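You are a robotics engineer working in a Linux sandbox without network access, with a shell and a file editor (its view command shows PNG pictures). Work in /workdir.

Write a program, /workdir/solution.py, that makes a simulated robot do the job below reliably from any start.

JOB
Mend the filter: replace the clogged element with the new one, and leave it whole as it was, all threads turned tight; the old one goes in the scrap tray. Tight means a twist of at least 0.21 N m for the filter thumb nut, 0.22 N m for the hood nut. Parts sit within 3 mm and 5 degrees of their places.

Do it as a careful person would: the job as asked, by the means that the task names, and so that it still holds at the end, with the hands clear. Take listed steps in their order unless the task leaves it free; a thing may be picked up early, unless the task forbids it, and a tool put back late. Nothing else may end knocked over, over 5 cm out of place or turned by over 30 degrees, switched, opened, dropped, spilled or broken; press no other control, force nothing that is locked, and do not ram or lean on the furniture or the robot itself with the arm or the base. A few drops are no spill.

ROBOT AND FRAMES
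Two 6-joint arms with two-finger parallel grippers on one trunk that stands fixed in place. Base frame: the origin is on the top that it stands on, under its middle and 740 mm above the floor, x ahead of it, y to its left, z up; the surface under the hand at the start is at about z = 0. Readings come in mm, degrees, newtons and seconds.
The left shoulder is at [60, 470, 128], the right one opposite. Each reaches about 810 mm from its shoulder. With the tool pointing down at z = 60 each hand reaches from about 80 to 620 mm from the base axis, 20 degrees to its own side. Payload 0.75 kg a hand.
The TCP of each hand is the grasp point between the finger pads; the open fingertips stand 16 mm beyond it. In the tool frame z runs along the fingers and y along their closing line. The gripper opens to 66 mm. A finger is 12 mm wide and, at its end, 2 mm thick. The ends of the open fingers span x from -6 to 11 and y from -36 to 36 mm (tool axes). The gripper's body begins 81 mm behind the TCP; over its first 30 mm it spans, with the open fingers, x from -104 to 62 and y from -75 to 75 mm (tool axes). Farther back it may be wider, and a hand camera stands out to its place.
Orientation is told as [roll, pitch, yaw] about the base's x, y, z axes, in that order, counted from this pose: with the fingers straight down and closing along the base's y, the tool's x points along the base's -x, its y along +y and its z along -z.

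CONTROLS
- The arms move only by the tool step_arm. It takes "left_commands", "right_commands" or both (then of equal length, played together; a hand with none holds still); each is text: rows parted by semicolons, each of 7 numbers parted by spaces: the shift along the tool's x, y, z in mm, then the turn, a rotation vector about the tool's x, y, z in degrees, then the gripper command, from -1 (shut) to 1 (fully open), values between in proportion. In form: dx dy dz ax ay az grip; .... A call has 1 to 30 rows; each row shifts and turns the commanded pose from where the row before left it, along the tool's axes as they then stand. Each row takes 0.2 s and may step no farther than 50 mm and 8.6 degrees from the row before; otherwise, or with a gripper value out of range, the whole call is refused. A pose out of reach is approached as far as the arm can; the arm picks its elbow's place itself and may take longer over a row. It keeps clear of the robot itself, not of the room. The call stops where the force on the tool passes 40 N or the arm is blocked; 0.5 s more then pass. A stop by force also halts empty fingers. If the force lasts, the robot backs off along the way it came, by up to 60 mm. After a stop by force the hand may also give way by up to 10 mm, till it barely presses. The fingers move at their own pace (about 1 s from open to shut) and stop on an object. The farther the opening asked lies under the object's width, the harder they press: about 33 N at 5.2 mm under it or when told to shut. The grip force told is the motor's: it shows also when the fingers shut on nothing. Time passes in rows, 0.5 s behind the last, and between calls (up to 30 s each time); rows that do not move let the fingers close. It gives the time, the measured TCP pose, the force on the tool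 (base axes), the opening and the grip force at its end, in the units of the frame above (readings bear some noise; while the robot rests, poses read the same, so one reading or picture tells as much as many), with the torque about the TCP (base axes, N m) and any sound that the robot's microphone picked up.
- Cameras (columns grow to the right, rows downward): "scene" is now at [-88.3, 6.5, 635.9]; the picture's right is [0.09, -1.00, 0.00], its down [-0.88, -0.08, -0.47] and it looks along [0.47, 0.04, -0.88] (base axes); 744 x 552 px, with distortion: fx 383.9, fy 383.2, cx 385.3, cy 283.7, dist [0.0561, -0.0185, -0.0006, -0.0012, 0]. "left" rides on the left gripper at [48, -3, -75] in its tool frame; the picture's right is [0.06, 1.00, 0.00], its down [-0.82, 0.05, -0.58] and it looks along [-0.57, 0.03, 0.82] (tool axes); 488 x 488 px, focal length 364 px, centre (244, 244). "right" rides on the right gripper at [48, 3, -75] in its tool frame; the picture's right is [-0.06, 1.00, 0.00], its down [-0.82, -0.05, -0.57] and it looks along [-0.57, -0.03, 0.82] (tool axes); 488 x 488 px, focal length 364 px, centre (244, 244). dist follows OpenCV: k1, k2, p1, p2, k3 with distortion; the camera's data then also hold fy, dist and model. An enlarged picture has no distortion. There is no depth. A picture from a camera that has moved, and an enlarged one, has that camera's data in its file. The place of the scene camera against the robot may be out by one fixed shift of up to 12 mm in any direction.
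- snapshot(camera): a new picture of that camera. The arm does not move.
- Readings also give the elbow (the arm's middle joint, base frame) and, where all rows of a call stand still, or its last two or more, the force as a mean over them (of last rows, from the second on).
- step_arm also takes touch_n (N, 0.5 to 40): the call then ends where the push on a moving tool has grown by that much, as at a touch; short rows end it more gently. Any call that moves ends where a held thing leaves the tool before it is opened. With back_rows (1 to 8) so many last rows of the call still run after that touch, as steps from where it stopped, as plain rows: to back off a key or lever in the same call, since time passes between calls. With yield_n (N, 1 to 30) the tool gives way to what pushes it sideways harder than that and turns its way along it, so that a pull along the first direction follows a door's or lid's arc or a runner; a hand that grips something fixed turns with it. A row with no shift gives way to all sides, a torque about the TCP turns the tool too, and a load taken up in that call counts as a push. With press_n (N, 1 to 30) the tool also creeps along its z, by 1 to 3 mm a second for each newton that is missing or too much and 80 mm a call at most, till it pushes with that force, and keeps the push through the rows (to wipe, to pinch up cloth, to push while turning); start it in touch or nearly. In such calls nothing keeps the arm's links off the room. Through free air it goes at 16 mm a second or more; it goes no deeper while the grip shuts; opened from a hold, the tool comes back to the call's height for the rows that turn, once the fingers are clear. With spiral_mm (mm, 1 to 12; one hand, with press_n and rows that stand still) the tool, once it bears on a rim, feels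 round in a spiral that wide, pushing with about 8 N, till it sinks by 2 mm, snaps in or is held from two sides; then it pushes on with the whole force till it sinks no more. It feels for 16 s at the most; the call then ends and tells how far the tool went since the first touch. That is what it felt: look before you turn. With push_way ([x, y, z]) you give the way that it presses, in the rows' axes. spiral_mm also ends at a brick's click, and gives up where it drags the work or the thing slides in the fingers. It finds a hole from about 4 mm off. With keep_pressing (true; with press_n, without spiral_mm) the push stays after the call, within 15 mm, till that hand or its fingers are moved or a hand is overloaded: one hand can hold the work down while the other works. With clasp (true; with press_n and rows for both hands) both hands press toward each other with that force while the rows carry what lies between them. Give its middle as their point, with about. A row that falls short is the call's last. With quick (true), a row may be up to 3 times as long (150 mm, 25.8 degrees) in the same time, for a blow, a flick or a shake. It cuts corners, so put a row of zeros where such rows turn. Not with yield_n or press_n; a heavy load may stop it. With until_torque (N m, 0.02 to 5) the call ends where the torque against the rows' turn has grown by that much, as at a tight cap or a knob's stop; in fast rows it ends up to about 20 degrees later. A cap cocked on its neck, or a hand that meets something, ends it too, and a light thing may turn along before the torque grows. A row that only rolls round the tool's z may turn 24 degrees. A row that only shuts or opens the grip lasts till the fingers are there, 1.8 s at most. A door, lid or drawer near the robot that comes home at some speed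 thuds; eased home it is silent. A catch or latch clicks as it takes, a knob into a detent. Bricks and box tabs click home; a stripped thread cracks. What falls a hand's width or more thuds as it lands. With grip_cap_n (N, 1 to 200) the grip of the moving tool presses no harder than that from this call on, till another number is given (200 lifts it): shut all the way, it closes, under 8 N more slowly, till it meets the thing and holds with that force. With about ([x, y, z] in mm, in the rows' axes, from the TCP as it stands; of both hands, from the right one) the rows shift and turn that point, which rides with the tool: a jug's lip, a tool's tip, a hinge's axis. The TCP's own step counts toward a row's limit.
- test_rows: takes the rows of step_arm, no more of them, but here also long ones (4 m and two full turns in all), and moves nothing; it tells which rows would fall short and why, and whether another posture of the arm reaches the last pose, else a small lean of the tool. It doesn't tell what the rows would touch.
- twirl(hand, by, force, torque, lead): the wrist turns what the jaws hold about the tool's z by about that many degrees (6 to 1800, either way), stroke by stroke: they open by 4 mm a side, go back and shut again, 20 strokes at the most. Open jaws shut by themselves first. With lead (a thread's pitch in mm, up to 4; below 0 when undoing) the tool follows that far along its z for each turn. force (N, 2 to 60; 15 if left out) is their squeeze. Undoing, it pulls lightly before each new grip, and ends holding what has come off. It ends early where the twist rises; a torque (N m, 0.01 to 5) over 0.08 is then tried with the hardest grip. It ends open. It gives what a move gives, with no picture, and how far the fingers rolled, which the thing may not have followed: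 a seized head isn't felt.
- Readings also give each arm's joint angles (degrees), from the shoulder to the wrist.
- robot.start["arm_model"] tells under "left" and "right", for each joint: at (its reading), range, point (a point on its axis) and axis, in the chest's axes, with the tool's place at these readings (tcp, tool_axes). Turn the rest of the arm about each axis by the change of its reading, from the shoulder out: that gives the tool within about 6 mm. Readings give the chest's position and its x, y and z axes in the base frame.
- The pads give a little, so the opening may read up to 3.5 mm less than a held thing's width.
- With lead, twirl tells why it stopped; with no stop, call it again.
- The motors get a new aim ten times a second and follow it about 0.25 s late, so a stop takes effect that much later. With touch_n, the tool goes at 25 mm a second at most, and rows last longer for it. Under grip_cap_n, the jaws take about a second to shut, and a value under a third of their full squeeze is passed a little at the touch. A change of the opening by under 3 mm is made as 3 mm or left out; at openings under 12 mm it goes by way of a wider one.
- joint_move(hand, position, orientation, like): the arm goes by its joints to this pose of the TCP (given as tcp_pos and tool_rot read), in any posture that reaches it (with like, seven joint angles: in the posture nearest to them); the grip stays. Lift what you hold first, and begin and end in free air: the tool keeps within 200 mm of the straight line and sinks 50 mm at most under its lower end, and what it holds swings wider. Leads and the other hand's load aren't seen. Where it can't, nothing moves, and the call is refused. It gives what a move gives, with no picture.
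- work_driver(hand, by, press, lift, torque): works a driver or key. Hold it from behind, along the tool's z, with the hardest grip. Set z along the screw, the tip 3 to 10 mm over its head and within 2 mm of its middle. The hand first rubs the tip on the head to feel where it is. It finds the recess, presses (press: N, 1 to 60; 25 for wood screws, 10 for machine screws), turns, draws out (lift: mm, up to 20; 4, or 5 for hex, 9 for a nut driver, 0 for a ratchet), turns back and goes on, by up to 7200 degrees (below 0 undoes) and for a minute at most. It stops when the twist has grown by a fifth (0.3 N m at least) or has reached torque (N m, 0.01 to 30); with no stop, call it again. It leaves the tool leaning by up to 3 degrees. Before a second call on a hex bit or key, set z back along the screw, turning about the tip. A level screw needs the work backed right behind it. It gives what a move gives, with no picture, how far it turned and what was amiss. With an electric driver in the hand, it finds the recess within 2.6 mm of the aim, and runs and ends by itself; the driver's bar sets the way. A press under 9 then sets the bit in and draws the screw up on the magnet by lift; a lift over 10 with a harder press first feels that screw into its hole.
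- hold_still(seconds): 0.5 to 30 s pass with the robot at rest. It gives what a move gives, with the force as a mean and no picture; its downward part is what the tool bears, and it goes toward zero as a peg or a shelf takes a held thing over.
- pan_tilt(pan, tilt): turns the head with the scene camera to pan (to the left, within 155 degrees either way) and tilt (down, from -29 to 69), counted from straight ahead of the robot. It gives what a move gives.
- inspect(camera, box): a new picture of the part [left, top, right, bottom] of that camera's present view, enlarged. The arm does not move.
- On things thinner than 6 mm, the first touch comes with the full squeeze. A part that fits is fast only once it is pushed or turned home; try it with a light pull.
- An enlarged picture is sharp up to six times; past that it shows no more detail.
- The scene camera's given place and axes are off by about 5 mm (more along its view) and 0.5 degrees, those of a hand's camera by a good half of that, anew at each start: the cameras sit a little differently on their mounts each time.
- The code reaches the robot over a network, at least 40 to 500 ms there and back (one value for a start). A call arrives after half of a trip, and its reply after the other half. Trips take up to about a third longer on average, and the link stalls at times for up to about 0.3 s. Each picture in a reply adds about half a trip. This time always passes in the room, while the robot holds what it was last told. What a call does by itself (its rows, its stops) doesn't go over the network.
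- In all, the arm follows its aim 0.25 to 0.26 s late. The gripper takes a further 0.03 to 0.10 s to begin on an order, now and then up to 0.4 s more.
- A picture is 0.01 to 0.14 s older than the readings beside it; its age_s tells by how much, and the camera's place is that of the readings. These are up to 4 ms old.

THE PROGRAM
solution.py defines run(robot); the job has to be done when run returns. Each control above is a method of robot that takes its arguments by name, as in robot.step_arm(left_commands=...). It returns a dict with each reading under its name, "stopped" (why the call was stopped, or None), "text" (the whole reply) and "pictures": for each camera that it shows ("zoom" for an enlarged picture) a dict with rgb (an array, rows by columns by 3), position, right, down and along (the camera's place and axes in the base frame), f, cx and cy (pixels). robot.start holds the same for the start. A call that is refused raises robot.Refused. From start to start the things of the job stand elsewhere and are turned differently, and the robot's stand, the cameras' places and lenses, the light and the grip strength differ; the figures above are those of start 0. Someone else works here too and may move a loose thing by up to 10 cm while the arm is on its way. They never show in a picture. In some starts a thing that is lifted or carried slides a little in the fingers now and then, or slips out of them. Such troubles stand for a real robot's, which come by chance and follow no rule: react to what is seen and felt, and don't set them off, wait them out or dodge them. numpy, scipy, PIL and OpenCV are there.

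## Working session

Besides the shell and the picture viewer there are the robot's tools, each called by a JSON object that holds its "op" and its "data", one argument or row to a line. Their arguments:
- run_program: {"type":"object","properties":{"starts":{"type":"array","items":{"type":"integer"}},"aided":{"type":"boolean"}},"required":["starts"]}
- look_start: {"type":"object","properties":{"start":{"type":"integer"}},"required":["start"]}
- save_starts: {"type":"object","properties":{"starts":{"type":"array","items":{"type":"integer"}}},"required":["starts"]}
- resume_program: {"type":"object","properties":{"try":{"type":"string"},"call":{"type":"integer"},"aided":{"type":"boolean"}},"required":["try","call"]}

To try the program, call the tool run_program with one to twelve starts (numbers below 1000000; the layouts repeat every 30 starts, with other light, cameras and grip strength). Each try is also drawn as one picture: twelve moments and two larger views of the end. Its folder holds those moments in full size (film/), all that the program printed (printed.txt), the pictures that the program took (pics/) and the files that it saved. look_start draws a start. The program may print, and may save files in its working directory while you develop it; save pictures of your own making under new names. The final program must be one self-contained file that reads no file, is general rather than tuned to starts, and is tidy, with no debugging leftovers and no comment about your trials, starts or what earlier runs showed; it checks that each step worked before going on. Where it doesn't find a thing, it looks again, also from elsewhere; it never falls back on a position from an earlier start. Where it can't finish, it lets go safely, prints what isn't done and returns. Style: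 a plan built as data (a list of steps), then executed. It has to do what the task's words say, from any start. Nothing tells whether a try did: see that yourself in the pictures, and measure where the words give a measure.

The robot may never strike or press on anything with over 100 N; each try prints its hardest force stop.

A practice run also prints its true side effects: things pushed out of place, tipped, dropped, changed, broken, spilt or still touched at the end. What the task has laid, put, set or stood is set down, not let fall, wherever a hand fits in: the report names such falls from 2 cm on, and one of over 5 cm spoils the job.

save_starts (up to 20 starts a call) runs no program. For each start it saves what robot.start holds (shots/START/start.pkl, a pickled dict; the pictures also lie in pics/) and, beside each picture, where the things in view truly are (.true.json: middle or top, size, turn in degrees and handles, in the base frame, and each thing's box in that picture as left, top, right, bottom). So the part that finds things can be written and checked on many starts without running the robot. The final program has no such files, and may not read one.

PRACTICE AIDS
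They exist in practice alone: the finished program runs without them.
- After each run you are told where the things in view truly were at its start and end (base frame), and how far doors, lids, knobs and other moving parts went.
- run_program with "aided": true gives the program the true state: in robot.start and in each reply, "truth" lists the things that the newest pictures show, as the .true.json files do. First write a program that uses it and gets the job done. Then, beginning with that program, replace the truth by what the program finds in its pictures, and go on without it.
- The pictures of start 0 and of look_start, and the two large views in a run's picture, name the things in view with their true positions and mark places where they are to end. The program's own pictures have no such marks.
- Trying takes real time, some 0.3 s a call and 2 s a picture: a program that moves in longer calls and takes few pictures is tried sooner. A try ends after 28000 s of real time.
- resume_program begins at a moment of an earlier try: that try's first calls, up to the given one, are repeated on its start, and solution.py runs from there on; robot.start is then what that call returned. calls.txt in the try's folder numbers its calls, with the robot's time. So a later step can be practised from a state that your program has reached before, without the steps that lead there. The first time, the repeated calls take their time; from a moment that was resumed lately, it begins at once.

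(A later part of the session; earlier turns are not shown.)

```bash
cd /workdir/dev; cat src/6_job.py
```

```text
# ---------------------------------------------------------------- the job

ROUGHLY = (2.5, 2.5)
STROKE = 305.0                  # of the wrist, turning a nut
SEARCH = [STILL, STILL] + [size * spin(2, angle)[:, 0] for size in (1.6, 3.0) for angle in (0, 180, 90, 270, 45, 225, 135, 315)]


class Job:
    """The steps of the plan, and what they are made of."""

    def __init__(self, robot):
        self.robot, self.bench = robot, Bench()
        self.arms = Arm(robot, "right"), Arm(robot, "left")
        self.camera_error = STILL

    # getting about

    def move(self, arm, goal):
        """Go round all things to the goal. One arm works at a time, so the other goes to rest first."""
        for other in self.arms:
            if other is not arm:
                self.rest(other)
        arm.travel(arm.sweep(self.bench.route(arm, goal), 24 if arm.held else 34))

    def has_room(self, arm, goal):
        return arm.reaches(goal) and self.bench.clearances([goal], arm.width)[0] > ROOM

    def rest(self, arm):
        goal = pose((250, -520 * arm.mirror, 300), tool_axes(-15 * arm.mirror))
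        if norm(arm.miss(goal)[:3]) > 50:
            arm.travel(arm.sweep(self.bench.route(arm, goal), 34))
            arm.relax()

    def rise(self, arm, by):
        """Go up as far as the arm reaches, and away from the camera pole if that is near."""
        out = arm.tool[:3, 3] * [1, 1, 0]
        way = UP + out / 200 * (norm(out) < 110)
        goals = [shifted(arm.tool, height * way) for height in np.arange(by, 0, -4)]
        for goal in filter(arm.reaches, goals):
            return arm.go(goal, 10, ROUGHLY)

    # looking

    def overview(self, pan=0):
        self.robot.pan_tilt(pan=pan, tilt=62)
        view = View(self.robot.snapshot(camera="scene")["pictures"]["scene"])
        view.frame = shifted(view.frame, -self.camera_error)
        return Overview(view)

    def close_up(self, camera, view, pixel):
        """An enlarged picture of what the view shows round this pixel."""
        rows, columns = view.mask.shape
        left, top = np.clip(np.rint(pixel) - (80, 60), 0, (columns - 160, rows - 120)).astype(int).tolist()
        picture = self.robot.inspect(camera=camera, box=[left, top, left + 160, top + 120])["pictures"]["zoom"]
        return View(picture, view.frame @ inv(camera_frame(view.picture)) @ camera_frame(picture))

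    def find_filter(self):
        """Find the filter, whose known size also tells how high the head camera truly is."""
        for pan in (0, -20, 20):
            overview = self.overview(pan)
            self.bench.filter, _ = overview.filter()
            shown, under = self.bench.filter_parts()
            move, share = locate(overview.view, shown, (20, 20, 0), (8, 8, 10, 0.3, 0.3, 3), under, 2.0)
            if share > SURE:
                found = move @ self.bench.filter
                self.bench.filter = standing(found[:3, 3] * [1, 1, 0], bearing(found[:, 0]))
                self.camera_error = self.camera_error + found[2, 3] * UP
                return
        self.bench.filter = None
        raise Trouble("the filter is not to be seen")

    def missing(self):
        known = [*self.bench.stack, *self.bench.loose, *(arm.held for arm in self.arms)]
        return [part for part in (*AS_FOUND, NEW_ELEMENT) if part not in known]

    def survey(self, pan=0):
        """Look over the table for the tray, the leaflet and the parts that are not known to be on the rod."""
        bench = self.bench
        for arm in self.arms:
            self.rest(arm)
        bench.overview = overview = self.overview(pan)
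        (tray, red), (leaflet, pale) = overview.tray(), overview.leaflet()
        bench.tray, bench.leaflet = tray if red > 0.6 else None, leaflet if pale > 0.4 else bench.leaflet
        last_seen, bench.loose = bench.loose, {}
        self.seek_on_table("scene", overview)
        bench.loose = {**last_seen, **bench.loose}
        for part in self.missing():
            if bench.comes_next(part):
                self.seek_on_rod(overview, part)

    def seek_on_table(self, camera, overview):
        """Try the missing parts on each stray thing in the picture; a tall one that was dropped also on its side."""
        bench, sightings = self.bench, []
        for lying, pixel in product((False, True), overview.strays(bench.things([TRAY]))):
            plain = [part for share, part, _ in bench.sort_out(sightings) if share > PLAIN]
            wanted = [part for part in self.missing() if part not in plain and (not lying or part is bench.dropped and part.tall)]
            if not wanted:
                break
            view = self.close_up(camera, overview.view, pixel)
            for part, axes in product(wanted, map(lying_axes, range(0, 360, 30)) if lying else [np.eye(3)]):
                height = part.radius if lying else part.middle
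                middle = bench.ground_under(overview.view.ground(pixel, height)[0]) + height * UP
                frame, share = locate_loose(view, part, pose(middle - part.middle * axes[:, 2], axes), 15 + part.height / 3, 2.0)
                seen = share > SURE + 0.1 and overview.shows_wall(part, frame) if lying else share > SURE
                if seen and overview.shows_warm(part, frame) == part.warm:
                    sightings.append((share, part, frame))
        bench.loose = {part: frame for _, part, frame in bench.sort_out(sightings)}

    def seek_on_rod(self, overview, part):
        """See whether a part has slipped down the rod."""
        bench = self.bench
        start = bench.on_rod(part.seat + 4)
        view = self.close_up("scene", overview.view, overview.view.project(carried(start, UP * part.middle)))
        move, share = locate(view, [(part, start)], (0, 0, 8), (1, 1, 3, 0.5, 0.5, 0.01), bench.filter_parts()[0], 1.0)
        if share > SURE and (part.seat != NEW_ELEMENT.seat or overview.shows_warm(part, start) == part.warm):
            bench.stack[part] = np.clip((move @ start)[2, 3], part.seat, part.seat + 8)

    def search(self):
        """Look for missing parts to both sides, and with the hand cameras, which see behind things."""
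        for pan in (-25, 25):
            if self.missing():
                self.seek_on_table("scene", self.overview(pan))
        for offset in sorted(lattice((130, 260, 0), 130), key=lambda offset: norm(offset - [130, 0, 0])):
            target = self.bench.filter[:3, 3] + offset
            for arm in self.arms:
                goal = arm.aimed_at(target, 400, arm.heading_to(target), -10)
                if self.missing() and not arm.held and self.has_room(arm, goal):
                    self.move(arm, goal)
                    arm.relax()
                    self.seek_on_table(arm.side, Overview(arm.look()))
                    break

    def sight_filter(self, arm, view, reach=4, least=SURE):
        """Set the arm right by a picture of the filter. Tells whether it shows the filter as it should be."""
        shown, under = self.bench.filter_parts()
        return arm.calibrate(view, shown, under + ([(arm.held, arm.load)] if arm.held else []), reach, least) >= least

    def sight_part(self, arm, part, reach):
        """Find a loose part near where it is thought to stand."""
        arm.relax()
        frame, share = locate_loose(arm.look(), part, self.bench.loose.pop(part), reach)
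        if share < SURE:
            raise Trouble(f"the {part.name} is not where it was")
        self.bench.loose[part] = frame

    def sight_load(self, arm):
        """See how the held part sits in the fingers. Gives the picture."""
        self.check_hold(arm)
        arm.relax()
        part, view = arm.held, arm.look()
        view.frame, frame = arm.mount, view.frame
        move, share = pose(), SURE
        for reach, turn in ((3, 3), (10, 12)):
            if share < PLAIN:
                fit = locate(view, [(part, inv(arm.grip))], (reach, 0, reach), (reach * 0.7, 0.4, reach * 0.7, 0.7, turn, 0.01), grid=1.0)
                move, share = fit if fit[1] > share else (move, share)
        now, first = squared(move @ inv(arm.grip), [0, 1, 0]), inv(part.grip(arm.lean))
        turn, aside = tilt_of(inv(first) @ now), abs(now - first)[0, 3]
        arm.askew = share == SURE or (turn > 4 or aside > 3 if part.pitch else turn > 8)
        arm.grip, view.frame = inv(now), frame
        return view

    def check_hold(self, arm):
        if not arm.grips(arm.held):
            raise Trouble(f"the {arm.held.name} is not properly held")

    # taking

    def merit(self, arm, part, lean, place):
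        """How well the arm can hold the part at a place, or on the rod if that is None; under 0 it can't."""
        bench = self.bench
        if place is not None:
            return max(bench.stances(arm, part, place, part.grip(lean)).values(), default=-1.0)
        heading = arm.heading_to(bench.filter[:3, 3])
        spare = min(arm.spare(bench.on_rod(height, heading) @ part.grip(lean)) for height in (part.seat, ROD_TOP + 20))
        return min(spare - SPARE, 40 - norm((bench.filter[:3, 3] - arm.shoulder)[:2]) / 25) if lean in part.leans else -1.0

    def handler(self, part, *places):
        """The arm and lean that serve best at all these places, or None."""
        options = [(min(self.merit(arm, part, lean, place) for place in places), arm, lean)
                   for arm in self.arms for lean in sorted({0, 20, 35, 45, *part.leans})]
        options = [(merit - lean / 5, arm, lean) for merit, arm, lean in options if merit > 0]
        return max(options, key=lambda option: option[0])[1:] if options else None

    def whereabouts(self, part):
        if part in self.bench.stack:
            return None
        if part not in self.bench.loose:
            raise Trouble(f"the {part.name} is not to be seen")
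        return self.bench.ground_under(self.bench.loose[part][:3, 3])

    def grasp(self, arm, part, goal):
        arm.settle(goal, 6)
        arm.shut()
        if not arm.grips(part):
            raise Trouble(f"the fingers missed the {part.name}")

    def check_stack(self, arm):
        """Look that the top part sits as it should."""
        arm.relax()
        view, (*below, (part, frame)) = arm.look(), self.bench.filter_parts()[0]
        self.sight_filter(arm, view, 8)
        move, share = locate(view, [(part, frame)], STILL, (0.7, 0.7, 1.5, 1, 1, 0.01), below)
        if share < SURE or abs(move @ frame - frame)[2, 3] > 4 or tilt_of(move) > 4:
            del self.bench.stack[part]
            raise Trouble(f"the {part.name} does not sit right")

    def over_stack(self, arm, part, heading, lean):
        """Bring the open hand over the top part of the filter, and look."""
        goal = self.bench.on_rod(self.bench.stack[part], heading) @ part.grip(lean)
        height = self.bench.top + 16 + TIP - goal[2, 3]
        self.move(arm, shifted(goal, height * UP))
        arm.play(arm.rows_to_grip(FULL_OPENING))
        arm.go(shifted(goal, min(height, 45) * UP), 10, ROUGHLY)
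        self.check_stack(arm)

    def leave_stack(self, arm):
        """Let go of the top part, look that it sits right, and lift the hand clear."""
        self.let_go(arm)
        self.rise(arm, 35)
        self.check_stack(arm)
        self.rise(arm, self.bench.top + 16 + TIP - arm.tool[2, 3])

    def take_off(self, arm, part, lean):
        """Take the top part off the rod."""
        bench = self.bench
        heading = arm.heading_to(bench.filter[:3, 3])
        self.over_stack(arm, part, heading, lean)
        if part.pitch:
            self.unscrew(arm, part, heading)
        else:
            self.grasp(arm, part, bench.on_rod(bench.stack[part], heading) @ part.grip(lean))
        del bench.stack[part]
        arm.held, arm.grip, arm.lean = part, part.grip(lean), lean
        arm.go(bench.on_rod(ROD_TOP + 14, bearing(arm.load[:, 0])) @ arm.grip, 6, ROUGHLY)
        self.sight_load(arm)

    def unscrew(self, arm, nut, heading):
        """Turn the nut stroke by stroke till a light pull lifts it."""
        bench = self.bench
        arm.play(arm.rows_to_roll(STROKE / 2))
        for _ in range(16):
            self.grasp(arm, nut, bench.on_rod(bench.stack[nut], heading - STROKE / 2) @ nut.grip(0))
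            arm.play(arm.rows_to_relax() + arm.rows_to_roll(-STROKE, 16))
            bench.stack[nut] = min(bench.stack[nut] + nut.pitch * STROKE / 360, nut.seat + 6 * nut.pitch)
            if not arm.feel(shifted(arm.tool, 12 * UP), 4):
                return
            arm.release(opening_for(nut), STROKE)
        raise Trouble(f"the {nut.name} does not come loose")

    def pick_up(self, arm, part, lean):
        """Take a part from the table."""
        bench, grip = self.bench, part.grip(lean)
        if not lies(bench.loose[part]):
            place = self.whereabouts(part)
            bench.loose[part] = standing(place, bench.stance(arm, part, place, grip))

        def goal(distance):
            return drawn_off(bench.loose[part], distance) @ grip

        self.move(arm, goal(HOVER))
        self.sight_part(arm, part, 18)
        arm.play(arm.rows_to_grip(opening_for(part)))
        arm.go(goal(18), 10, ROUGHLY)
        self.sight_part(arm, part, 4)
        self.grasp(arm, part, goal(0))
        del bench.loose[part]
        arm.held, arm.grip, arm.lean = part, grip, lean
        self.rise(arm, 20)
        self.sight_load(arm)
        self.rise(arm, HOVER - 20)

    def pick_up_fallen(self, part):
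        """Take a part that lies on its side, with a lean that lets the hand stand it up."""
        options = [(self.bench.ease(arm, part, self.bench.loose[part], part.grip(lean)), arm, lean)
                   for arm in self.arms for lean in (46, 57, 68, 75)]
        for merit, arm, lean in sorted(options, key=lambda option: option[2] / 10 - option[0]):
            if merit > 0 and self.place_for(arm, part, part.grip(lean)) is not None:
                return self.pick_up(arm, part, lean)
        raise Trouble(f"the {part.name} has fallen out of reach")

    def take(self, part, *destinations):
        """Take the part from where it is with an arm that can bring it to the destination. Gives that arm."""
        if part in self.bench.loose and lies(self.bench.loose[part]):
            self.pick_up_fallen(part)
        for arm in self.arms:
            if arm.held is part:
                if all(not arm.askew and self.merit(arm, part, arm.lean, place) > 0 for place in destinations):
                    return arm
                self.set_aside(part, *destinations)
        source = self.whereabouts(part)
        choice = self.handler(part, source, *destinations)
        if not choice and destinations:
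            self.set_aside(part, *destinations)
            source = self.whereabouts(part)
            choice = self.handler(part, source, *destinations)
        if not choice:
            raise Trouble(f"the {part.name} is out of reach")
        (self.take_off if source is None else self.pick_up)(choice[0], part, choice[1])
        return choice[0]

    # putting

    def let_go(self, arm):
        arm.held = None
        arm.release(arm.width + 24)

    def place_for(self, arm, part, grip, *destinations):
        """A free place for the part, from where an arm can take it on to the rod or to the given destination."""
        for place in self.bench.free_places(arm, part):
            roomy = any(merit > 15 for merit in self.bench.stances(arm, part, place, grip).values())
            if roomy and self.handler(part, place, *(destinations or [None])):
                return place
        return None

    def bring_over(self, arm, place):
        """Carry the held part to above this place. Gives its heading there."""
        heading = self.bench.stance(arm, arm.held, place, arm.grip)
        self.move(arm, standing(place + HOVER * UP, heading) @ arm.grip)
        self.sight_load(arm)
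        return heading

    def set_down(self, arm, place, heading):
        """Stand the held part at the place under it."""
        part = arm.held
        arm.go(standing(place + 10 * UP, heading) @ arm.grip, 10, (1.5, 2))
        if not arm.feel(standing(place - 18 * UP, heading) @ arm.grip, 4):
            raise Trouble(f"the {part.name} finds nothing to stand on")
        self.check_hold(arm)
        if arm.load[2, 3] > place[2] + 9:
            raise Trouble(f"something is under the {part.name}")
        self.bench.loose[part] = pose(arm.load[:3, 3])
        self.let_go(arm)
        self.rise(arm, 30)
        self.sight_part(arm, part, 8)
        self.rise(arm, HOVER - 30)

    def lower_on_rod(self, arm, heading, rest):
        """Thread the held part on the rod and down to the height where it should come to rest."""
        bench, part, height = self.bench, arm.held, ROD_TOP
        self.move(arm, bench.on_rod(height + 16, heading) @ arm.grip)
        for aside in SEARCH:
            room = 0.5 if ROD_SHOULDER - 4 < height < ROD_TOP - 3 else 1.0

            def goal(height):
                return shifted(bench.on_rod(height, heading), room * aside) @ arm.grip

            arm.go(goal(height + 12), 6, (1.5, 2))
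            self.sight_filter(arm, self.sight_load(arm))
            if arm.askew:
                raise Trouble(f"the {part.name} sits askew in the fingers")
            arm.go(goal(height + 5.5), 4)
            arm.feel(goal(part.narrows if height > part.narrows + 30 else rest - 15), 6.5, goal(arm.load[2, 3]))
            if max(rest, ROD_SHOULDER) + 2.5 < arm.load[2, 3] < ROD_TOP - 3:        # nothing but rubbing holds it here
                arm.feel(goal(rest - 15), 6.5, goal(arm.load[2, 3]), push=6)
            self.check_hold(arm)
            height = min(arm.load[2, 3], ROD_TOP)
            if height < rest + 4 and (not part.pitch or self.start_thread(arm)):
                return
        raise Trouble(f"the {part.name} does not go on")

    def start_thread(self, arm):
        """Turn the nut that is pressed on its thread. Tells whether it has caught."""
        arm.play(arm.rows_to_roll(STROKE, 10), until_torque=0.15)
        if arm.feel(shifted(arm.tool, 12 * UP), 4):
            return True
        arm.play(arm.rows_to_roll(-STROKE, 16))
        return False

    # the steps

    def prepare(self):
        """Find out where things stand, and how the arms and their cameras truly lie."""
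        for arm in self.arms:
            arm.errors, arm.doubt = np.zeros(9), FIRST_DOUBT
            self.rest(arm)
            arm.mount = camera_on_tool(arm.look().picture, arm.given_mount, arm.width)
        self.find_filter()
        self.survey()
        middle = self.bench.on_rod(100)[:3, 3]
        for arm in sorted(self.arms, key=lambda arm: -norm(arm.shoulder - middle)):
            heading, good, least = arm.heading_to(middle), 0, PLAIN
            for aside, lean in ((0, 25), (0, 0), (45, 0), (-45, 0), (0, 42), (20, 30), (-20, 30), (20, 10), (-20, 10)):
                goal = arm.aimed_at(middle, 255, heading + aside, lean)
                if good < 4 and self.has_room(arm, goal):
                    self.move(arm, goal)
                    arm.relax()
                    least -= 0.025
                    good += self.sight_filter(arm, arm.look(), 10 if good else 45, least)
            if good < 2:
                raise Trouble(f"the {arm.side} hand can't make out the filter")

    def set_aside(self, part, *destinations):
        """Stand the part on the table."""
        if part in self.bench.loose and not lies(self.bench.loose[part]) and not destinations:
            return
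        arm = self.take(part)
        place = self.place_for(arm, part, arm.grip, *destinations)
        if place is None:
            raise Trouble(f"there is no room for the {part.name}")
        self.set_down(arm, place, self.bring_over(arm, place))

    def scrap(self, part):
        """Stand the part in the middle of the tray."""
        bench = self.bench
        if bench.tray is None:
            raise Trouble("the scrap tray is not to be seen")
        if part in bench.loose and self.whereabouts(part)[2] == TRAY_FLOOR:
            return
        place = bench.ground_under(bench.tray[:3, 3])
        arm = self.take(part, place)
        heading = self.bring_over(arm, place)
        if not self.overview().shows_tray(bench.tray):
            raise Trouble("the scrap tray is not where it was")
        self.set_down(arm, place, heading)

    def put_on(self, part):
        bench = self.bench
        arm = self.take(part, None)
        heading = arm.heading_to(bench.filter[:3, 3])
        if part.pitch:
            self.lower_on_rod(arm, heading + STROKE / 2, part.seat + 6.3 * part.pitch)
        else:
            self.lower_on_rod(arm, heading, part.seat)
        bench.stack[part] = part.seat + 5.3 * part.pitch
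        self.leave_stack(arm)

    def tighten(self, nut):
        bench, idle = self.bench, 0.05
        if nut not in bench.stack:
            self.put_on(nut)
        arm = max(self.arms, key=lambda arm: self.merit(arm, nut, 0, None))
        heading = arm.heading_to(bench.filter[:3, 3])
        self.over_stack(arm, nut, heading, 0)
        arm.play(arm.rows_to_roll(-STROKE / 2))
        for _ in range(14):
            self.grasp(arm, nut, bench.on_rod(bench.stack[nut], heading + STROKE / 2) @ nut.grip(0))
            arm.relax()
            start = arm.joints[5]
            if arm.play(arm.rows_to_roll(STROKE - 15, 5), until_torque=0.1) and arm.twist < idle + 0.08:
                idle = max(arm.twist, 0.02)
            elif self.draw_up(arm, idle + nut.tight + 0.1) > idle + nut.tight + 0.03:
                bench.stack[nut] = nut.seat
                return self.leave_stack(arm)
            turn = abs(arm.joints[5] - start)
            bench.stack[nut] = max(bench.stack[nut] - nut.pitch * turn / 360, nut.seat)
            arm.release(opening_for(nut), -turn)
        raise Trouble(f"the {nut.name} does not get tight")

    def draw_up(self, arm, twist):
        """Turn on by small steps till the wrist feels this twist. Gives the most that it felt."""
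        most = 0.0
        for _ in range(30):
            if most >= twist or abs(arm.joints[5]) > HIGHEST[5] - 3:
                break
            arm.play(arm.rows_to_roll(2.5))
            most = max(most, arm.twist)
        return most

    def withdraw(self):
        """Take the hands away and look that the clogged element is still in the tray."""
        self.bench.loose.clear()
        self.survey()
        self.scrap(OLD_ELEMENT)
        for arm in self.arms:
            self.rest(arm)

    # after a trouble

    def get_clear(self, arm):
        """Lift the hand out of its work, with the part if it still holds that."""
        bench = self.bench
        arm.wait(2)
        if not (arm.held and arm.grips(arm.held)):
            bench.dropped = arm.held or bench.dropped
            self.let_go(arm)
        lowest = min(arm.tool[2, 3] - TIP, arm.load[2, 3] if arm.held else np.inf)
        at_rod = norm((arm.tool - bench.filter)[:2, 3]) < 40 if bench.filter is not None else False
        height = (bench.top + 16 if at_rod else HOVER) - lowest
        if at_rod and arm.held and height > 12 and arm.feel(shifted(arm.tool, 12 * UP), 4):
            bench.stack[arm.held] = arm.load[2, 3]
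            self.let_go(arm)
        self.rise(arm, height)

    def recover(self, pan):
        """Get the hands clear and find out anew where things are."""
        for arm in self.arms:
            self.get_clear(arm)
        if self.bench.filter is not None:
            self.survey(pan)
            self.search()

    def carry_out(self, step, *arguments):
        """Do a step, and after a trouble try it again. Tells whether it has worked."""
        for attempt, pan in enumerate((0, 0, 0, -15, 15, 0)):
            try:
                if attempt:
                    self.recover(pan)
                step(self, *arguments)
                return True
            except (Trouble, self.robot.Refused) as trouble:
                print(f"Trouble: {trouble}.")
        return False

    def give_up(self):
        """Stand a held part on the table and take the hands away."""
        for arm in self.arms:
            self.get_clear(arm)
            if arm.held:
                self.set_aside(arm.held)
            self.rest(arm)


PLAN = [
    ("find the things", Job.prepare),
    ("take off the hood nut", Job.set_aside, HOOD_NUT),
    ("take off the hood", Job.set_aside, HOOD),
    ("take off the thumb nut", Job.set_aside, THUMB_NUT),
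    ("take off the clamp disc", Job.set_aside, CLAMP),
    ("take off the charcoal cartridge", Job.set_aside, CHARCOAL),
    ("take off the baffle disc", Job.set_aside, BAFFLE),
    ("put the clogged element in the scrap tray", Job.scrap, OLD_ELEMENT),
    ("put on the new element", Job.put_on, NEW_ELEMENT),
    ("put on the baffle disc", Job.put_on, BAFFLE),
    ("put on the charcoal cartridge", Job.put_on, CHARCOAL),
    ("put on the clamp disc", Job.put_on, CLAMP),
    ("start the thumb nut", Job.put_on, THUMB_NUT),
    ("tighten the thumb nut", Job.tighten, THUMB_NUT),
    ("put on the hood", Job.put_on, HOOD),
    ("start the hood nut", Job.put_on, HOOD_NUT),
    ("tighten the hood nut", Job.tighten, HOOD_NUT),
    ("check the tray and take the hands away", Job.withdraw),
]


def run(robot):
    job = Job(robot)
    for number, (_, step, *arguments) in enumerate(PLAN):
        if not job.carry_out(step, *arguments):
            job.carry_out(Job.give_up)
            print("Not done: " + "; ".join(words for words, *_ in PLAN[number:]) + ".")
            return
    print("The filter is mended.")
```

```bash
cd /workdir/dev; cat src/5_bench.py
```

```text
# ---------------------------------------------------------------- the bench

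TABLE_MIDDLE, TABLE_REACH = np.array([290.0, 0, 0]), (360, 720)
ROOM = 25.0                     # that a travelling hand keeps from things
SPARE = 12.0                    # of an arm's reach that a plan leaves unused
HOVER = 55.0                    # from so high above a grip the hand looks at a part
PATCH = np.array([point for point in lattice((1, 1, 0), 0.25) if norm(point) <= 1])


class Overview:
    """A view's pixels sorted by colour into bare table, the red of the tray, and the rest."""

    def __init__(self, view):
        self.view = view
        red, green, blue = np.moveaxis(np.log(cv2.GaussianBlur(view.rgb, (0, 0), 1.3) + 10), 2, 0)
        tone = np.stack([blue - red, green - (red + blue) / 2, green], -1)
        self.tone = tone - self.table_tone(tone)
        self.pale, self.bare = self.tone[..., 0], self.alike(self.tone)
        self.red = (self.pale < -0.4) & (self.tone[..., 1] < -0.2)

    @staticmethod
    def alike(difference):
        """Where a difference of tones is no more than a shadow makes."""
        return (np.abs(difference[..., :2]) < [0.06, 0.04]).all(-1) & (difference[..., 2] > -0.55)

    def table_tone(self, tone):
        """The table's colour, which changes slowly over the picture."""
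        down, right = np.indices(tone.shape[:2]) / 250 - 1
        terms = np.stack([right ** 0, right, down, right * down, right ** 2, down ** 2], -1)
        pixels = self.view.project(TABLE_MIDDLE + lattice((280, 480, 0), 8))
        cells = self.view.cells(pixels[self.view.shows(pixels)])
        tone, near = tone[cells], terms[cells]
        factors = np.outer(np.eye(6)[0], np.median(tone, 0))
        for _ in range(4):
            misses = tone - near @ factors
            weights = np.exp(-np.square(misses / [0.04, 0.03, 0.3]).sum(1))
            factors += np.linalg.solve(near.T * weights @ near + 5 * np.eye(6), near.T * weights @ misses)
        return terms @ factors

    def at(self, image, points):
        return image[self.view.cells(self.view.project(points))]

    def best_frame(self, score, points, places, headings):
        """The standing frame whose points, given in its own axes, score best, and that score."""
        scores = np.array([score(points @ spin(2, heading).T + places[:, None, None]) for heading in headings])
        weights = np.exp((scores - scores.max()) / 0.01)
        best = weights.sum(1).argmax()
        return standing(np.average(places, 0, weights[best]), headings[best]), scores.max()

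    def filter(self):
        """Where the filter's plate and column show with bare table round them."""
        rim = np.array([point for point in lattice((40, 56, 0), 8) if point[0] == -40 or abs(point[1]) == 56])
        column = np.linspace(20 * UP, 150 * UP, len(rim))

        def score(points):
            bare = self.at(self.bare, points).mean(2)
            return (1 - bare[:, 0]) * (1 - bare[:, 1]) * bare[:, 2] * (1 - self.at(self.red, points).mean((1, 2))) ** 4

        return self.best_frame(score, np.array([rim + 6 * UP, column, rim * 1.45]), TABLE_MIDDLE + lattice((250, 400, 0), 6), [0])

    def leaflet(self):
        """Where the sheet's foot and sides show paler than the table beside them."""
        def rim(inset):
            slant = np.array([0.5, 0, 0.866])
            foot = [inset * slant + [0, y, 0] for y in range(-200, 201, 20)]
            return foot + [up * slant + [0, side * (210 - inset), 0] for up in range(20, 160, 20) for side in (-1, 1)]

        def score(points):
            pale = self.at(self.pale, points)
            return (np.clip((pale[:, 0] - pale[:, 1]) / 0.08, 0, 1) * (np.abs(pale[:, 1]) < 0.08)).mean(1)

        rough, _ = self.best_frame(score, np.array([rim(16), rim(-16)]), [500, 0, 0] + lattice((250, 450, 0), 14), range(-44, 45, 4))
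        return self.best_frame(score, np.array([rim(5), rim(-5)]), rough[:3, 3] + lattice((24, 24, 0), 3), bearing(rough[:, 0]) + np.arange(-5, 6))

    def tray(self):
        """Where the tray's rim shows red with no red beside it."""
        rim = np.array([point for point in lattice((60, 45, 0), 15) if abs(point[0]) == 60 or abs(point[1]) == 45])
        pixels = np.argwhere(self.red & (self.view.mask > 0))[:, ::-1]
        if len(pixels) < 50:
            return pose(), 0.0

        def score(points):
            red, shown = self.at(self.red, points), self.at(self.view.mask, points) > 0
            share = (red * shown).sum(2) / np.maximum(shown.sum(2), 0.5 * len(rim))
            return share[:, 0] - share[:, 1]

        middle = np.median(self.view.ground(pixels, 20), 0) * [1, 1, 0]
        rims = np.array([rim * [1.05, 1.07, 0], rim * [1.35, 1.47, 0]]) + 28 * UP
        return self.best_frame(score, rims, middle + lattice((64, 64, 0), 4), range(0, 180, 5))

    def shows_tray(self, frame):
        """Whether red shows where the tray is thought to be, and hardly any beside it."""
        inside = self.covered([(TRAY, frame)])
        beside = self.covered([(TRAY, frame)], 121) & ~inside
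        return self.red[inside].mean() > 0.1 and self.red[beside].sum() < 0.1 * self.red[inside].sum()

    def covered(self, things, margin=5):
        """The pixels in which these things, each a (shape, frame), may show."""
        image = np.zeros_like(self.view.mask)
        for shape, frame in things:
            corners = cv2.convexHull(np.rint(self.view.project(carried(frame, shape.hull))).astype(np.int32))
            cv2.fillConvexPoly(image, corners, 1)
        return cv2.dilate(image, np.ones((margin, margin))) > 0

    def shows_warm(self, shape, frame):
        """Whether a thing resting there has a yellow or brown side."""
        radius, foot, top = max(shape.tiers, key=lambda tier: tier[2] - tier[1])
        patch = 0.9 * radius * PATCH + ((foot + top) / 2 if lies(frame) else foot) * UP
        return np.mean(self.at(self.pale, carried(frame, patch)) < -0.3) > 0.15

    def shows_wall(self, shape, frame):
        """Whether the table has a green tint under the clear wall of a thing, if it has one. That tells its ends apart."""
        return all(self.at(self.tone[..., 1], carried(frame, radius / 2 * PATCH + (foot + top) / 2 * UP)).mean() > 0.012
                   for radius, foot, top in shape.clear)

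    def strays(self, known):
        """Pixels of small things on the table that stand out from what is round them, other than the known ones."""
        view = self.view
        around = cv2.medianBlur(np.uint8(np.clip(128.5 + 80 * self.tone, 0, 255)), 2 * int(60 * view.focal[0] / view.frame[2, 3]) + 1)
        difference, found = self.tone - (around - 128.0) / 80, []
        for odd in (~self.alike(difference), difference[..., 2] < -0.6):
            solid = cv2.morphologyEx(np.uint8(odd & ~self.red & ~self.covered(known)) & view.mask, cv2.MORPH_OPEN, np.ones((5, 5)))
            _, _, sizes, pixels = cv2.connectedComponentsWithStats(solid)
            for pixel, place, (_, _, *box, area) in zip(pixels, view.ground(pixels, 110), sizes):
                scale, on_table = view.scale_at(place), np.all(np.abs(place - TABLE_MIDDLE)[:2] < TABLE_REACH)
                if on_table and max(12 * scale, 0.58 * max(box)) < np.sqrt(area) < 120 * scale:
                    if all(norm(pixel - other) > 12 * scale for other in found):
                        found.append(pixel)
        return sorted(found, key=lambda pixel: norm(view.ground(pixel)[0] - TABLE_MIDDLE))


def hand_balls(opening):
    """Balls (x, y, z, radius) in the tool frame that cover the hand; the first four are the fingers' ends."""
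    fingers = [(x, side * (opening / 2 + y), z, radius)
               for x, y, z, radius in ((2, 2, 12, 5), (0, 8, -10, 11), (-3, 14, -42, 20)) for side in (1, -1)]
    rail = [(0, y, -95, 28) for y in (-55, -20, 20, 55)]
    return np.array(fingers + rail + [(-45, 0, -100, 34), (-78, 0, -100, 34), (42, 0, -90, 30), (0, 0, -140, 45), (0, 0, -200, 45)], float)


class Bench:
    """What stands where, as far as it has been seen or done."""

    def __init__(self):
        self.overview = self.filter = self.tray = self.leaflet = None
        self.stack = {part: part.seat for part in AS_FOUND}         # the parts on the rod, and their heights
        self.loose = {}                                             # the parts off it, and their frames
        self.dropped = None                                         # the part that last slipped out of a hand

    def on_rod(self, height, heading=0.0):
        return standing(self.filter[:3, 3] + height * UP, heading)

    def filter_parts(self):
        """The things that make up the filter: those that show, and those under the hood."""
        things = [(BASE, self.filter)] + [(part, self.on_rod(height)) for part, height in self.stack.items()]
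        under = [thing for thing in things[1:] if HOOD in self.stack and thing[0] not in (HOOD, HOOD_NUT)]
        return [thing for thing in things if all(thing is not other for other in under)], under

    def comes_next(self, part):
        """Whether the part's seat is the lowest free one."""
        return [other.seat for other in AS_FOUND].index(part.seat) == len(self.stack)

    @property
    def top(self):
        return max([ROD_TOP] + [height + part.height for part, height in self.stack.items()])

    def ground_under(self, place):
        """The point of the table or of the tray's floor under a place."""
        in_tray = self.tray is not None and TRAY.gaps(carried(inv(self.tray), [(*place[:2], 15)]))[0] < 0
        return np.r_[place[:2], TRAY_FLOOR * in_tray]

    def sort_out(self, sightings):
        """The known loose parts, and of the sightings (share, part, frame) the best of each part and each place."""
        kept = [(1.0, part, frame) for part, frame in self.loose.items()]
        for share, part, frame in sorted(sightings, key=lambda sighting: -sighting[0]):
            if all(other is not part and norm((frame - at)[:3, 3]) > part.radius + other.radius - 8 for _, other, at in kept):
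                kept.append((share, part, frame))
        return kept

    def fixtures(self):
        """All but the loose parts, each a (shape, frame)."""
        robot = [(POLE, pose()), (PLINTH, pose((60, 470, 0))), (PLINTH, pose((60, -470, 0)))]
        if self.filter is None:
            return robot
        column = Shape("filter", ((40, 0, self.top),), BASE.block)
        return robot + [thing for thing in ((column, self.filter), (TRAY, self.tray), (LEAFLET, self.leaflet)) if thing[1] is not None]

    def things(self, but=()):
        return [thing for thing in self.fixtures() + list(self.loose.items()) if thing[0] not in but]

    def clearances(self, tools, opening, load=(), but=()):
        """How near the hand and the points of its load come to anything at each of these poses."""
        balls = np.vstack([hand_balls(opening)] + [np.r_[point, 0] for point in load])
        centres, radii = np.array([carried(tool, balls[:, :3]) for tool in tools]), balls[:, 3]
        gaps = [shape.gaps(carried(inv(frame), centres.reshape(-1, 3))).reshape(len(tools), -1) for shape, frame in self.things(but)]
        return np.c_[np.min(gaps, 0) - radii, centres[:, 6:, 2] - radii[6:]].min(1)

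    def route(self, arm, goal):
        """Poses that lead the arm clear of everything to the goal: low if it can, else higher and drawn in."""
        arm.check_reach(goal)
        load = carried(inv(arm.grip), arm.held.hull) if arm.held else ()
        ends, routes = (arm.tool, goal), []
        least = self.clearances(ends, arm.width, load) - 3
        for inward, rise in product((0, 50, 120), range(0, 300, 25)):
            height = min(end[2, 3] for end in ends) + rise
            corners = [shifted(end, max(height - end[2, 3], 0) * UP - inward * spin(2, arm.heading_to(end[:3, 3]))[:, 0]) for end in ends]
            if all(map(arm.reaches, corners[int(rise + inward == 0):])):
                tools = np.array([arm.tool_at(joints) for joints in arm.sweep(corners + [goal], 12)])
                gaps = self.clearances(tools, arm.width, load)
                away = norm(tools[:, None, :2, 3] - [end[:2, 3] for end in ends], axis=2)
                lack = np.max(np.minimum((least + 0.2 * away).min(1), ROOM) - gaps)
                if lack <= 0:
                    return corners + [goal]
                if gaps.min() >= min(*least, 3):
                    routes.append((round(lack), corners + [goal]))
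        if not routes:
            raise Trouble(f"the {arm.side} arm has no free way")
        return min(routes, key=lambda route: route[0])[1]

    def ease(self, arm, part, frame, grip):
        """How well the arm gets at a part that rests so; under 0 it is tight."""
        tools = [drawn_off(frame, by) @ grip for by in (0, 25, HOVER)]
        spare = min(map(arm.spare, tools))
        but = (part, TRAY) if self.ground_under(frame[:3, 3])[2] else (part,)
        gap = self.clearances(tools, opening_for(part), but=but).min() if spare > 0 else 0
        return min(gap - 2, spare - SPARE, 25) if gap > 0 else -np.inf

    def stances(self, arm, part, place, grip):
        """Headings with which the arm can take or leave a part that stands at this place, and their merits."""
        ahead = arm.heading_to(place)
        merits = {ahead + aside: self.ease(arm, part, standing(place, ahead + aside), grip) - abs(aside) / 50
                  for aside in (0, 25, -25, 50, -50, 75, -75, 100, -100)}
        return {heading: merit for heading, merit in merits.items() if merit > -np.inf}

    def stance(self, arm, part, place, grip):
        merits = self.stances(arm, part, place, grip)
        if not merits:
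            raise Trouble(f"the {arm.side} hand has no room for the {part.name}")
        return max(merits, key=merits.get)

    def free_places(self, arm, part):
        """Places for a part on bare table, in plain view and well apart from other things, the handiest first."""
        places = TABLE_MIDDLE + lattice((220, 600, 0), 15)
        patch = np.vstack([part.hull, PATCH * (part.radius + 18)])
        free = self.overview.bare & ~self.overview.covered(self.things([part]))
        cost = 2000 * (1 - self.overview.at(free, places[:, None] + patch).mean(1))
        for shape, frame in self.things([part]):
            apart = 110 if HOOD in (part, shape) else 75 if shape.height > 100 else 45
            cost += 20 * np.maximum(apart + part.radius - shape.gaps(carried(inv(frame), places + 5 * UP)), 0)
        out = norm(places[:, :2] - arm.shoulder[:2], axis=1)
        cost += 5 * np.maximum(np.abs(out - 340) - 90, 0) + norm(places - self.filter[:3, 3], axis=1) * (-0.3 if part is HOOD else 1)
        return places[np.argsort(cost)[:150]]


def opening_for(part):
    return min(part.width + 22, FULL_OPENING)
```

```bash
cd /workdir/dev; cat src/4_arm.py
```

```text
# ---------------------------------------------------------------- the arms

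UPPER_ARM, FOREARM, HAND, ELBOW_CRANK = 305.85, 300.0, 199.7, 11.23
FLANGE = spin(1, 90)
LOWEST = np.array([-170, -95, 30, -170, 15, -168])          # joint angles that moves keep within
HIGHEST = np.array([170, 66, 170, 170, 122, 168])
STIFFNESS = np.array([1.3, 2.3, 3.2, 0.4, 1.3, 0.15])       # N m a degree
FINE = np.array([0.11, 0.11, 0.15, 0.28, 0.28, 1.0])        # degrees that move the tool by about 1 mm
FIRST_DOUBT = spread([0.9, 0.6, 0.6, 2.8, 1.6, 2.8], [12, 12, 5])
FULL_OPENING = 66.0
GAIN = 0.8
LAG = 5.5                                                   # so far behind its command, the tool has met something


class Arm:
    """One arm, moved in joint angles with its sag and friction made up for.

    A joint rests anywhere within a band round its command. `way` tells for each joint at which
    end of the band (-1 to 1) it is being pulled, and `aim` where the command is reckoned to stand.
    `errors`, six joint offsets and a shift, lead from the readings to the true pose.
    """

    def __init__(self, robot, side):
        self.robot, self.side = robot, side
        self.mirror = 1 if side == "right" else -1
        self.shoulder = np.array([60.0, -470.0 * self.mirror, 128.0])
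        self.errors, self.doubt = np.zeros(9), FIRST_DOUBT
        self.way, self.slack = np.zeros(6), np.ones(6)
        self.opening = FULL_OPENING
        self.held, self.grip = None, pose()         # the part in the fingers, and the tool's pose in its frame
        self.lean, self.askew = 0, False            # how it was taken, and whether it has shifted too far since
        self.read(robot.start)
        self.given_mount = inv(self.forward(self.joints)) @ camera_frame(robot.start["pictures"][side])
        self.mount = self.given_mount
        self.resync()

    # kinematics

    def links(self, joints):
        """Points on and directions of the six axes, and the tool's pose."""
        waist = spin(2, self.mirror * joints[0])
        elbow = self.shoulder + waist @ spin(1, joints[1] + ELBOW_CRANK)[:, 2] * UPPER_ARM
        forearm = waist @ spin(1, joints[1] + joints[2] - 90)
        wrist = elbow + forearm[:, 0] * FOREARM
        rolled = forearm @ spin(0, self.mirror * joints[3])
        hand = rolled @ spin(1, joints[4])
        tool = pose(wrist + hand[:, 0] * HAND, hand @ spin(0, self.mirror * joints[5]) @ FLANGE)
        axes = [self.mirror * UP, waist[:, 1], waist[:, 1], self.mirror * forearm[:, 0], rolled[:, 1], self.mirror * hand[:, 0]]
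        return np.array([self.shoulder, self.shoulder, elbow, wrist, wrist, wrist]), np.array(axes), tool

    def forward(self, joints):
        return self.links(joints)[2]

    def inverse(self, tool):
        wrist = tool[:3, 3] - tool[:3, 2] * HAND - self.shoulder
        bend = np.arccos(np.clip((wrist @ wrist - UPPER_ARM ** 2 - FOREARM ** 2) / (2 * UPPER_ARM * FOREARM), -1, 1))
        slant = np.arctan2(norm(wrist[:2]), wrist[2]) - np.arctan2(FOREARM * np.sin(bend), UPPER_ARM + FOREARM * np.cos(bend))
        bend, slant = np.degrees([bend, slant])
        rest = (spin(2, bearing(wrist)) @ spin(1, slant + bend - 90)).T @ tool[:3, :3] @ FLANGE.T
        return np.array([self.mirror * bearing(wrist), slant - ELBOW_CRANK, bend + ELBOW_CRANK,
                         self.mirror * bearing([-rest[2, 0], rest[1, 0]]), tilt_of(rest[::-1, ::-1]),
                         self.mirror * bearing([rest[0, 2], rest[0, 1]])])

    def tool_at(self, joints, errors=None):
        errors = self.errors if errors is None else errors
        return shifted(self.forward(joints + errors[:6]), errors[6:9])

    def joints_for(self, tool):
        return self.inverse(shifted(tool, -self.errors[6:])) - self.errors[:6]

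    def spare(self, tool):
        """By about how far the pose lies within the arm's reach."""
        joints = self.joints_for(tool)
        return np.min(np.minimum(joints - LOWEST, HIGHEST - joints) * [6, 6, 1.1, 3.5, 3.5, 3.5])

    def reaches(self, tool):
        return self.spare(tool) > 0

    def check_reach(self, tool):
        if self.spare(tool) < -6:
            raise Trouble(f"the {self.side} arm does not reach")

    def heading_to(self, place):
        return bearing(np.asarray(place)[:2] - self.shoulder[:2])

    def aimed_at(self, target, distance, heading, lean):
        """The tool's pose from which its camera looks at the target."""
        camera = pose(axes=tool_axes(heading, lean)) @ self.mount
        return pose(target - carried(camera, distance * UP), tool_axes(heading, lean))

    @property
    def tool(self):
        return self.tool_at(self.joints)

    @property
    def load(self):
        """The frame of the held part."""
        return self.tool @ inv(self.grip)

    def grips(self, part):
        return self.opening == 0 and -5 < self.width - part.width < 2

    @property
    def twist(self):
        """The torque against a clockwise turn of the hand."""
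        return -self.torque @ self.tool[:3, 2]

    # sag and friction

    def give(self, joints, force):
        """How far the command has to lead each joint for the tool to push with this force."""
        points, axes, tool = self.links(joints)
        return np.cross(axes, tool[:3, 3] - points) @ force / 1000 / STIFFNESS

    def band(self, joints):
        """The middle and the half width of each joint's band."""
        points, _, tool = self.links(joints)
        out = [norm(p[:2] - self.shoulder[:2]) / 1000 for p in (points[2], points[3], tool[:3, 3])]
        moment = 8.8 * out[0] * np.sign(joints[1] + ELBOW_CRANK) + 8.8 * out[1] + 2.6 * out[2]
        middle = np.array([0, -0.19 * moment, -0.4, 0, 0, 0]) + self.give(joints, (self.held.weight if self.held else 0) * UP)
        return middle, self.slack * [0.23, 0.58 + 0.08 * moment, 0.46, 0.2, 0.25, 0.2]

    def lead(self, joints, way):
        middle, half = self.band(joints)
        return middle + way * half

    def strain(self):
        """How far the command stands from the middle of each band, by the motors' torques in free air."""
        points, axes, _ = self.links(self.joints)
        torques = np.r_[np.cross(axes[:3], points[3] - points[:3]) @ self.force / 1000, axes[3:] @ self.torque]
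        return ([0, 0.8, 0, 0, 0, 0] - torques) / STIFFNESS

    def resync(self):
        """Work out the standing command anew, after the robot has changed it."""
        self.way = np.clip(self.strain() / self.band(self.joints)[1], -1, 1)
        self.aim = self.joints + self.lead(self.joints, 0) + self.strain()

    def learn(self, moving):
        """Correct the reckoning in free air. Joints that have just been moving rest at the end of their band."""
        middle, half = self.band(self.joints)
        error = self.joints + middle + self.strain() - self.aim
        self.aim = self.aim + error * (0.3 if np.abs(error).max() < 2 else 1)
        self.slack = np.clip(self.slack * (1 + 0.08 * moving * (self.strain() * self.way / half - 1)), 0.5, 1.6)

    # talking to the robot

    def read(self, reply):
        place, angles = reply[self.side + "_tcp_pos"], reply[self.side + "_tool_rot"]
        self.joints = self.inverse(pose(place, Rotation.from_euler("xyz", angles, degrees=True).as_matrix() @ FINGERS_DOWN))
        self.force = np.array(reply[self.side + "_ft_force"], float)
        self.torque = np.array(reply[self.side + "_wrist_torque"], float)
        self.width = reply[self.side + "_gripper_width"]
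        self.stopped = reply["stopped"] or ("a row fell short" if "hand out of reach" in reply["text"] else None)

    def play(self, rows, **options):
        """Run rows of (shift, turn, opening). Tells whether they all ran."""
        for first in range(0, len(rows), 30):
            text = "; ".join(" ".join(f"{v:.4f}" for v in (*shift, *turn, 2 * opening / FULL_OPENING - 1))
                             for shift, turn, opening in rows[first:first + 30])
            self.read(self.robot.step_arm(**{self.side + "_commands": text}, **options))
            if self.stopped:
                self.resync()
                return False
        return True

    def rows_to(self, aims):
        """Rows that take the command through these joint angles."""
        rows, last = [], self.forward(self.aim)
        for self.aim in aims:
            start, end = last, self.forward(self.aim)
            step = inv(start) @ end
            count = int(max(norm(step[:3, 3]) / 48, norm(turn_of(step[:3, :3])) / 8.4)) + 1
            for k in range(count):
                here = between(start, end, (k + 1) / count)
                step, last = inv(last) @ here, here
                rows.append((step[:3, 3], turn_of(step[:3, :3]), self.opening))
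        return rows

    def rows_to_relax(self):
        """Rows that put the command in the middle of the bands, where the arm neither pushes nor creeps."""
        self.way = np.zeros(6)
        return self.rows_to([self.joints + self.lead(self.joints, self.way)])

    def rows_to_grip(self, opening):
        self.opening = float(np.clip(opening, 0, FULL_OPENING))
        return [(STILL, STILL, self.opening)] * 3

    def rows_to_roll(self, degrees, pace=23.0):
        """Rows that turn the hand about its own axis, clockwise as seen from the wrist."""
        count = int(abs(degrees) / pace) + 1
        self.aim = self.aim + np.eye(6)[5] * self.mirror * degrees
        return [(STILL, UP * degrees / count, self.opening)] * count

    def wait(self, seconds):
        self.read(self.robot.hold_still(seconds=seconds))
        self.resync()

    def relax(self):
        self.play(self.rows_to_relax())

    def shut(self):
        self.play(self.rows_to_grip(0))

    def release(self, opening=FULL_OPENING, roll=0.0):
        rows = self.rows_to_relax() + self.rows_to_grip(self.opening)[:2] + self.rows_to_grip(opening)
        self.play(rows + (self.rows_to_roll(roll) if roll else []))

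    def follow(self, path, **options):
        """Lead the joints through the path, taking up their slack first. Tells whether all rows ran."""
        aims, last = [], self.joints
        for k, joints in enumerate(path):
            ahead = path[min(k + 2, len(path) - 1)] - last
            self.way = np.where(np.abs(ahead) > 0.3 * FINE, np.sign(ahead), self.way)
            if k == 0:
                aims.append(last + self.lead(last, 0.8 * self.way))
            aims.append(joints + self.lead(joints, self.way))
            last = joints
        return self.play(self.rows_to(aims), **options)

    def travel(self, path):
        """Follow the path through free air."""
        before = self.joints
        if not self.follow(path):
            raise Trouble(f"the {self.side} arm was stopped ({self.stopped})")
        self.learn((self.joints - before) * self.way > 0.5)

    def sweep(self, corners, pace):
        """Joint angles along the way by the joints through these poses, about pace a row at most."""
        path, last = [], self.joints
        for joints in map(self.joints_for, corners):
            length = np.abs((joints - last) * [8, 8, 8, 5, 5, 4]).max()
            if length > 1:
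                path += [last + (joints - last) * share for share in eased(length, pace)]
            last = joints
        return path or [last]

    def line(self, goal, pace):
        """Joint angles along the straight way to the goal, pace a row at most, eased at both ends."""
        start = self.tool
        length = max(norm(goal[:3, 3] - start[:3, 3]), 2 * norm(turn_of(goal[:3, :3] @ start[:3, :3].T)))
        return [self.joints_for(between(start, goal, share)) for share in eased(length, pace)]

    def miss(self, goal):
        """The shift and the turn that lead from the tool to the goal."""
        tool = self.tool
        return np.r_[goal[:3, 3] - tool[:3, 3], turn_of(goal[:3, :3] @ tool[:3, :3].T)]

    def close_in(self, goal, within=(0.7, 1.2)):
        """Creep up on a near goal, to within so much (sideways, up or down).

        The shoulder has by far the most slack, so the other joints make up for its small misses.
        A joint that turns round takes up less than its slack, so as not to overshoot.
        """
        unit = np.array([within[0], within[0], within[1], within[0], within[0], 3.0])
        for _ in range(8):
            before, miss = self.joints, self.miss(goal) / unit
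            if np.abs(miss).max() < 1:
                break
            points, axes, tool = self.links(before + self.errors[:6])
            effect = np.c_[np.radians(np.cross(axes, tool[:3, 3] - points)), axes].T / unit[:, None]
            steps = [np.linalg.lstsq(effect * used, miss, rcond=None)[0] for used in ([1, 0, 1, 1, 1, 1], [1] * 6)]
            step = steps[int(np.abs(miss - effect @ steps[0]).max() > 0.7)]
            step[norm(effect, axis=0) * np.abs(step) < 0.3] = 0
            turning = (step != 0) & (np.sign(step) != self.way)
            self.way = np.where(turning, np.sign(step), self.way)
            if not self.play(self.rows_to([GAIN * step + np.where(turning, before + self.lead(before, 0.8 * self.way), self.aim)])):
                raise Trouble(f"the {self.side} arm was stopped ({self.stopped})")
            self.learn((self.joints - before) * self.way > 0.4 * FINE)

    def go(self, goal, pace=8.0, within=(0.7, 1.2)):
        """Go straight to the goal through free air."""
        self.check_reach(goal)
        if np.abs(self.miss(goal)).max() > 4:
            self.travel(self.line(goal, pace))
        self.close_in(goal, within)

    def settle(self, goal, pace):
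        """Go to the goal and make sure that the arm doesn't creep on."""
        for _ in range(3):
            self.go(goal, pace)
            self.relax()
            if np.abs(self.miss(goal)[:3]).max() < 1.8:
                return

    def feel(self, goal, pace=5.0, start=None, push=0.0):
        """Go toward the goal by short steps till something holds the tool back. Tells whether it does.

        A stretched arm lags at the lightest touch; with a push it goes on till it presses that much harder.
        """
        start = self.tool if start is None else start
        length, gone, last = norm((goal - start)[:3, 3]), 0.0, self.joints
        way = (goal - start)[:3, 3] / length
        spring = (self.tool_at(last + self.give(last, push * way)) - self.tool)[:3, 3] @ way
        while gone < length:
            behind = gone - (self.tool - start)[:3, 3] @ way
            if behind > LAG + spring or behind > 2.5 and -self.force @ way > 22:
                return True
            gone = min(gone + np.clip(pace + spring - behind, 2, pace), length)
            joints = self.joints_for(between(start, goal, gone / length))
            self.way = np.where(np.abs(joints - last) > 0.2 * FINE, np.sign(joints - last), self.way)
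            if not self.play(self.rows_to([q + self.lead(q, self.way) for q in ((last + joints) / 2, joints)])):
                return True
            last = joints
        return self.miss(goal)[:3] @ way > LAG

    def look(self):
        picture = self.robot.snapshot(camera=self.side)["pictures"][self.side]
        self.joints = self.inverse(camera_frame(picture) @ inv(self.given_mount))
        view = View(picture, self.tool @ self.mount)
        mask_fingers(view, self.tool, self.width)
        return view

    def calibrate(self, view, things, others, reach, least):
        """Correct the arm's errors by a fresh picture of things whose place is known.

        Gives the share of their edges that the picture bears out; under `least` nothing changes.
        """
        def camera(x):
            return nudged(self.tool_at(self.joints, x) @ self.mount, x[9:])

        expected, doubt = np.r_[self.errors, np.zeros(6)], spread([0.05] * 6, [0.6] * 3, [0.3] * 3, [0.15] * 3)
        doubt[:9, :9] += self.doubt
        fits = []
        for values in expected + guesses(doubt, 2 * reach):
            view.frame = camera(values)
            values[6:9] -= best_shift(view, *visible_edges(view, things, others, 3.5), lattice((reach, reach, 0), 1.5), 1.5)
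            for near in (8, 5, 3, 2, 1.5, 1.5):
                view.frame = camera(values)
                match = match_edges(view, *visible_edges(view, things, others), near)
                values, left = solve(lambda x: match.misses(camera=camera(x)), values, doubt, near / 4, expected)
            fits.append((match.share(camera=camera(values)), values, left))
            share, values, left = max(fits, key=lambda fit: fit[0])
            if share > PLAIN and len(fits) > 3 + reach // 3:
                break
        if share >= least:
            self.errors, self.doubt = values[:9], left[:9, :9]
        view.frame = camera(values if share >= least else expected)
        return share


def eased(length, pace):
    """Shares of a way, one a row, starting and ending gently."""
    rising, step = [], min(1.5, pace)
    while 2 * sum(rising) < length:
        rising.append(step)
        step = min(2 * step, pace)
    steps = np.array(rising + rising[::-1] if length > 1.5 else [1.0])
    return np.cumsum(steps) / steps.sum()
```

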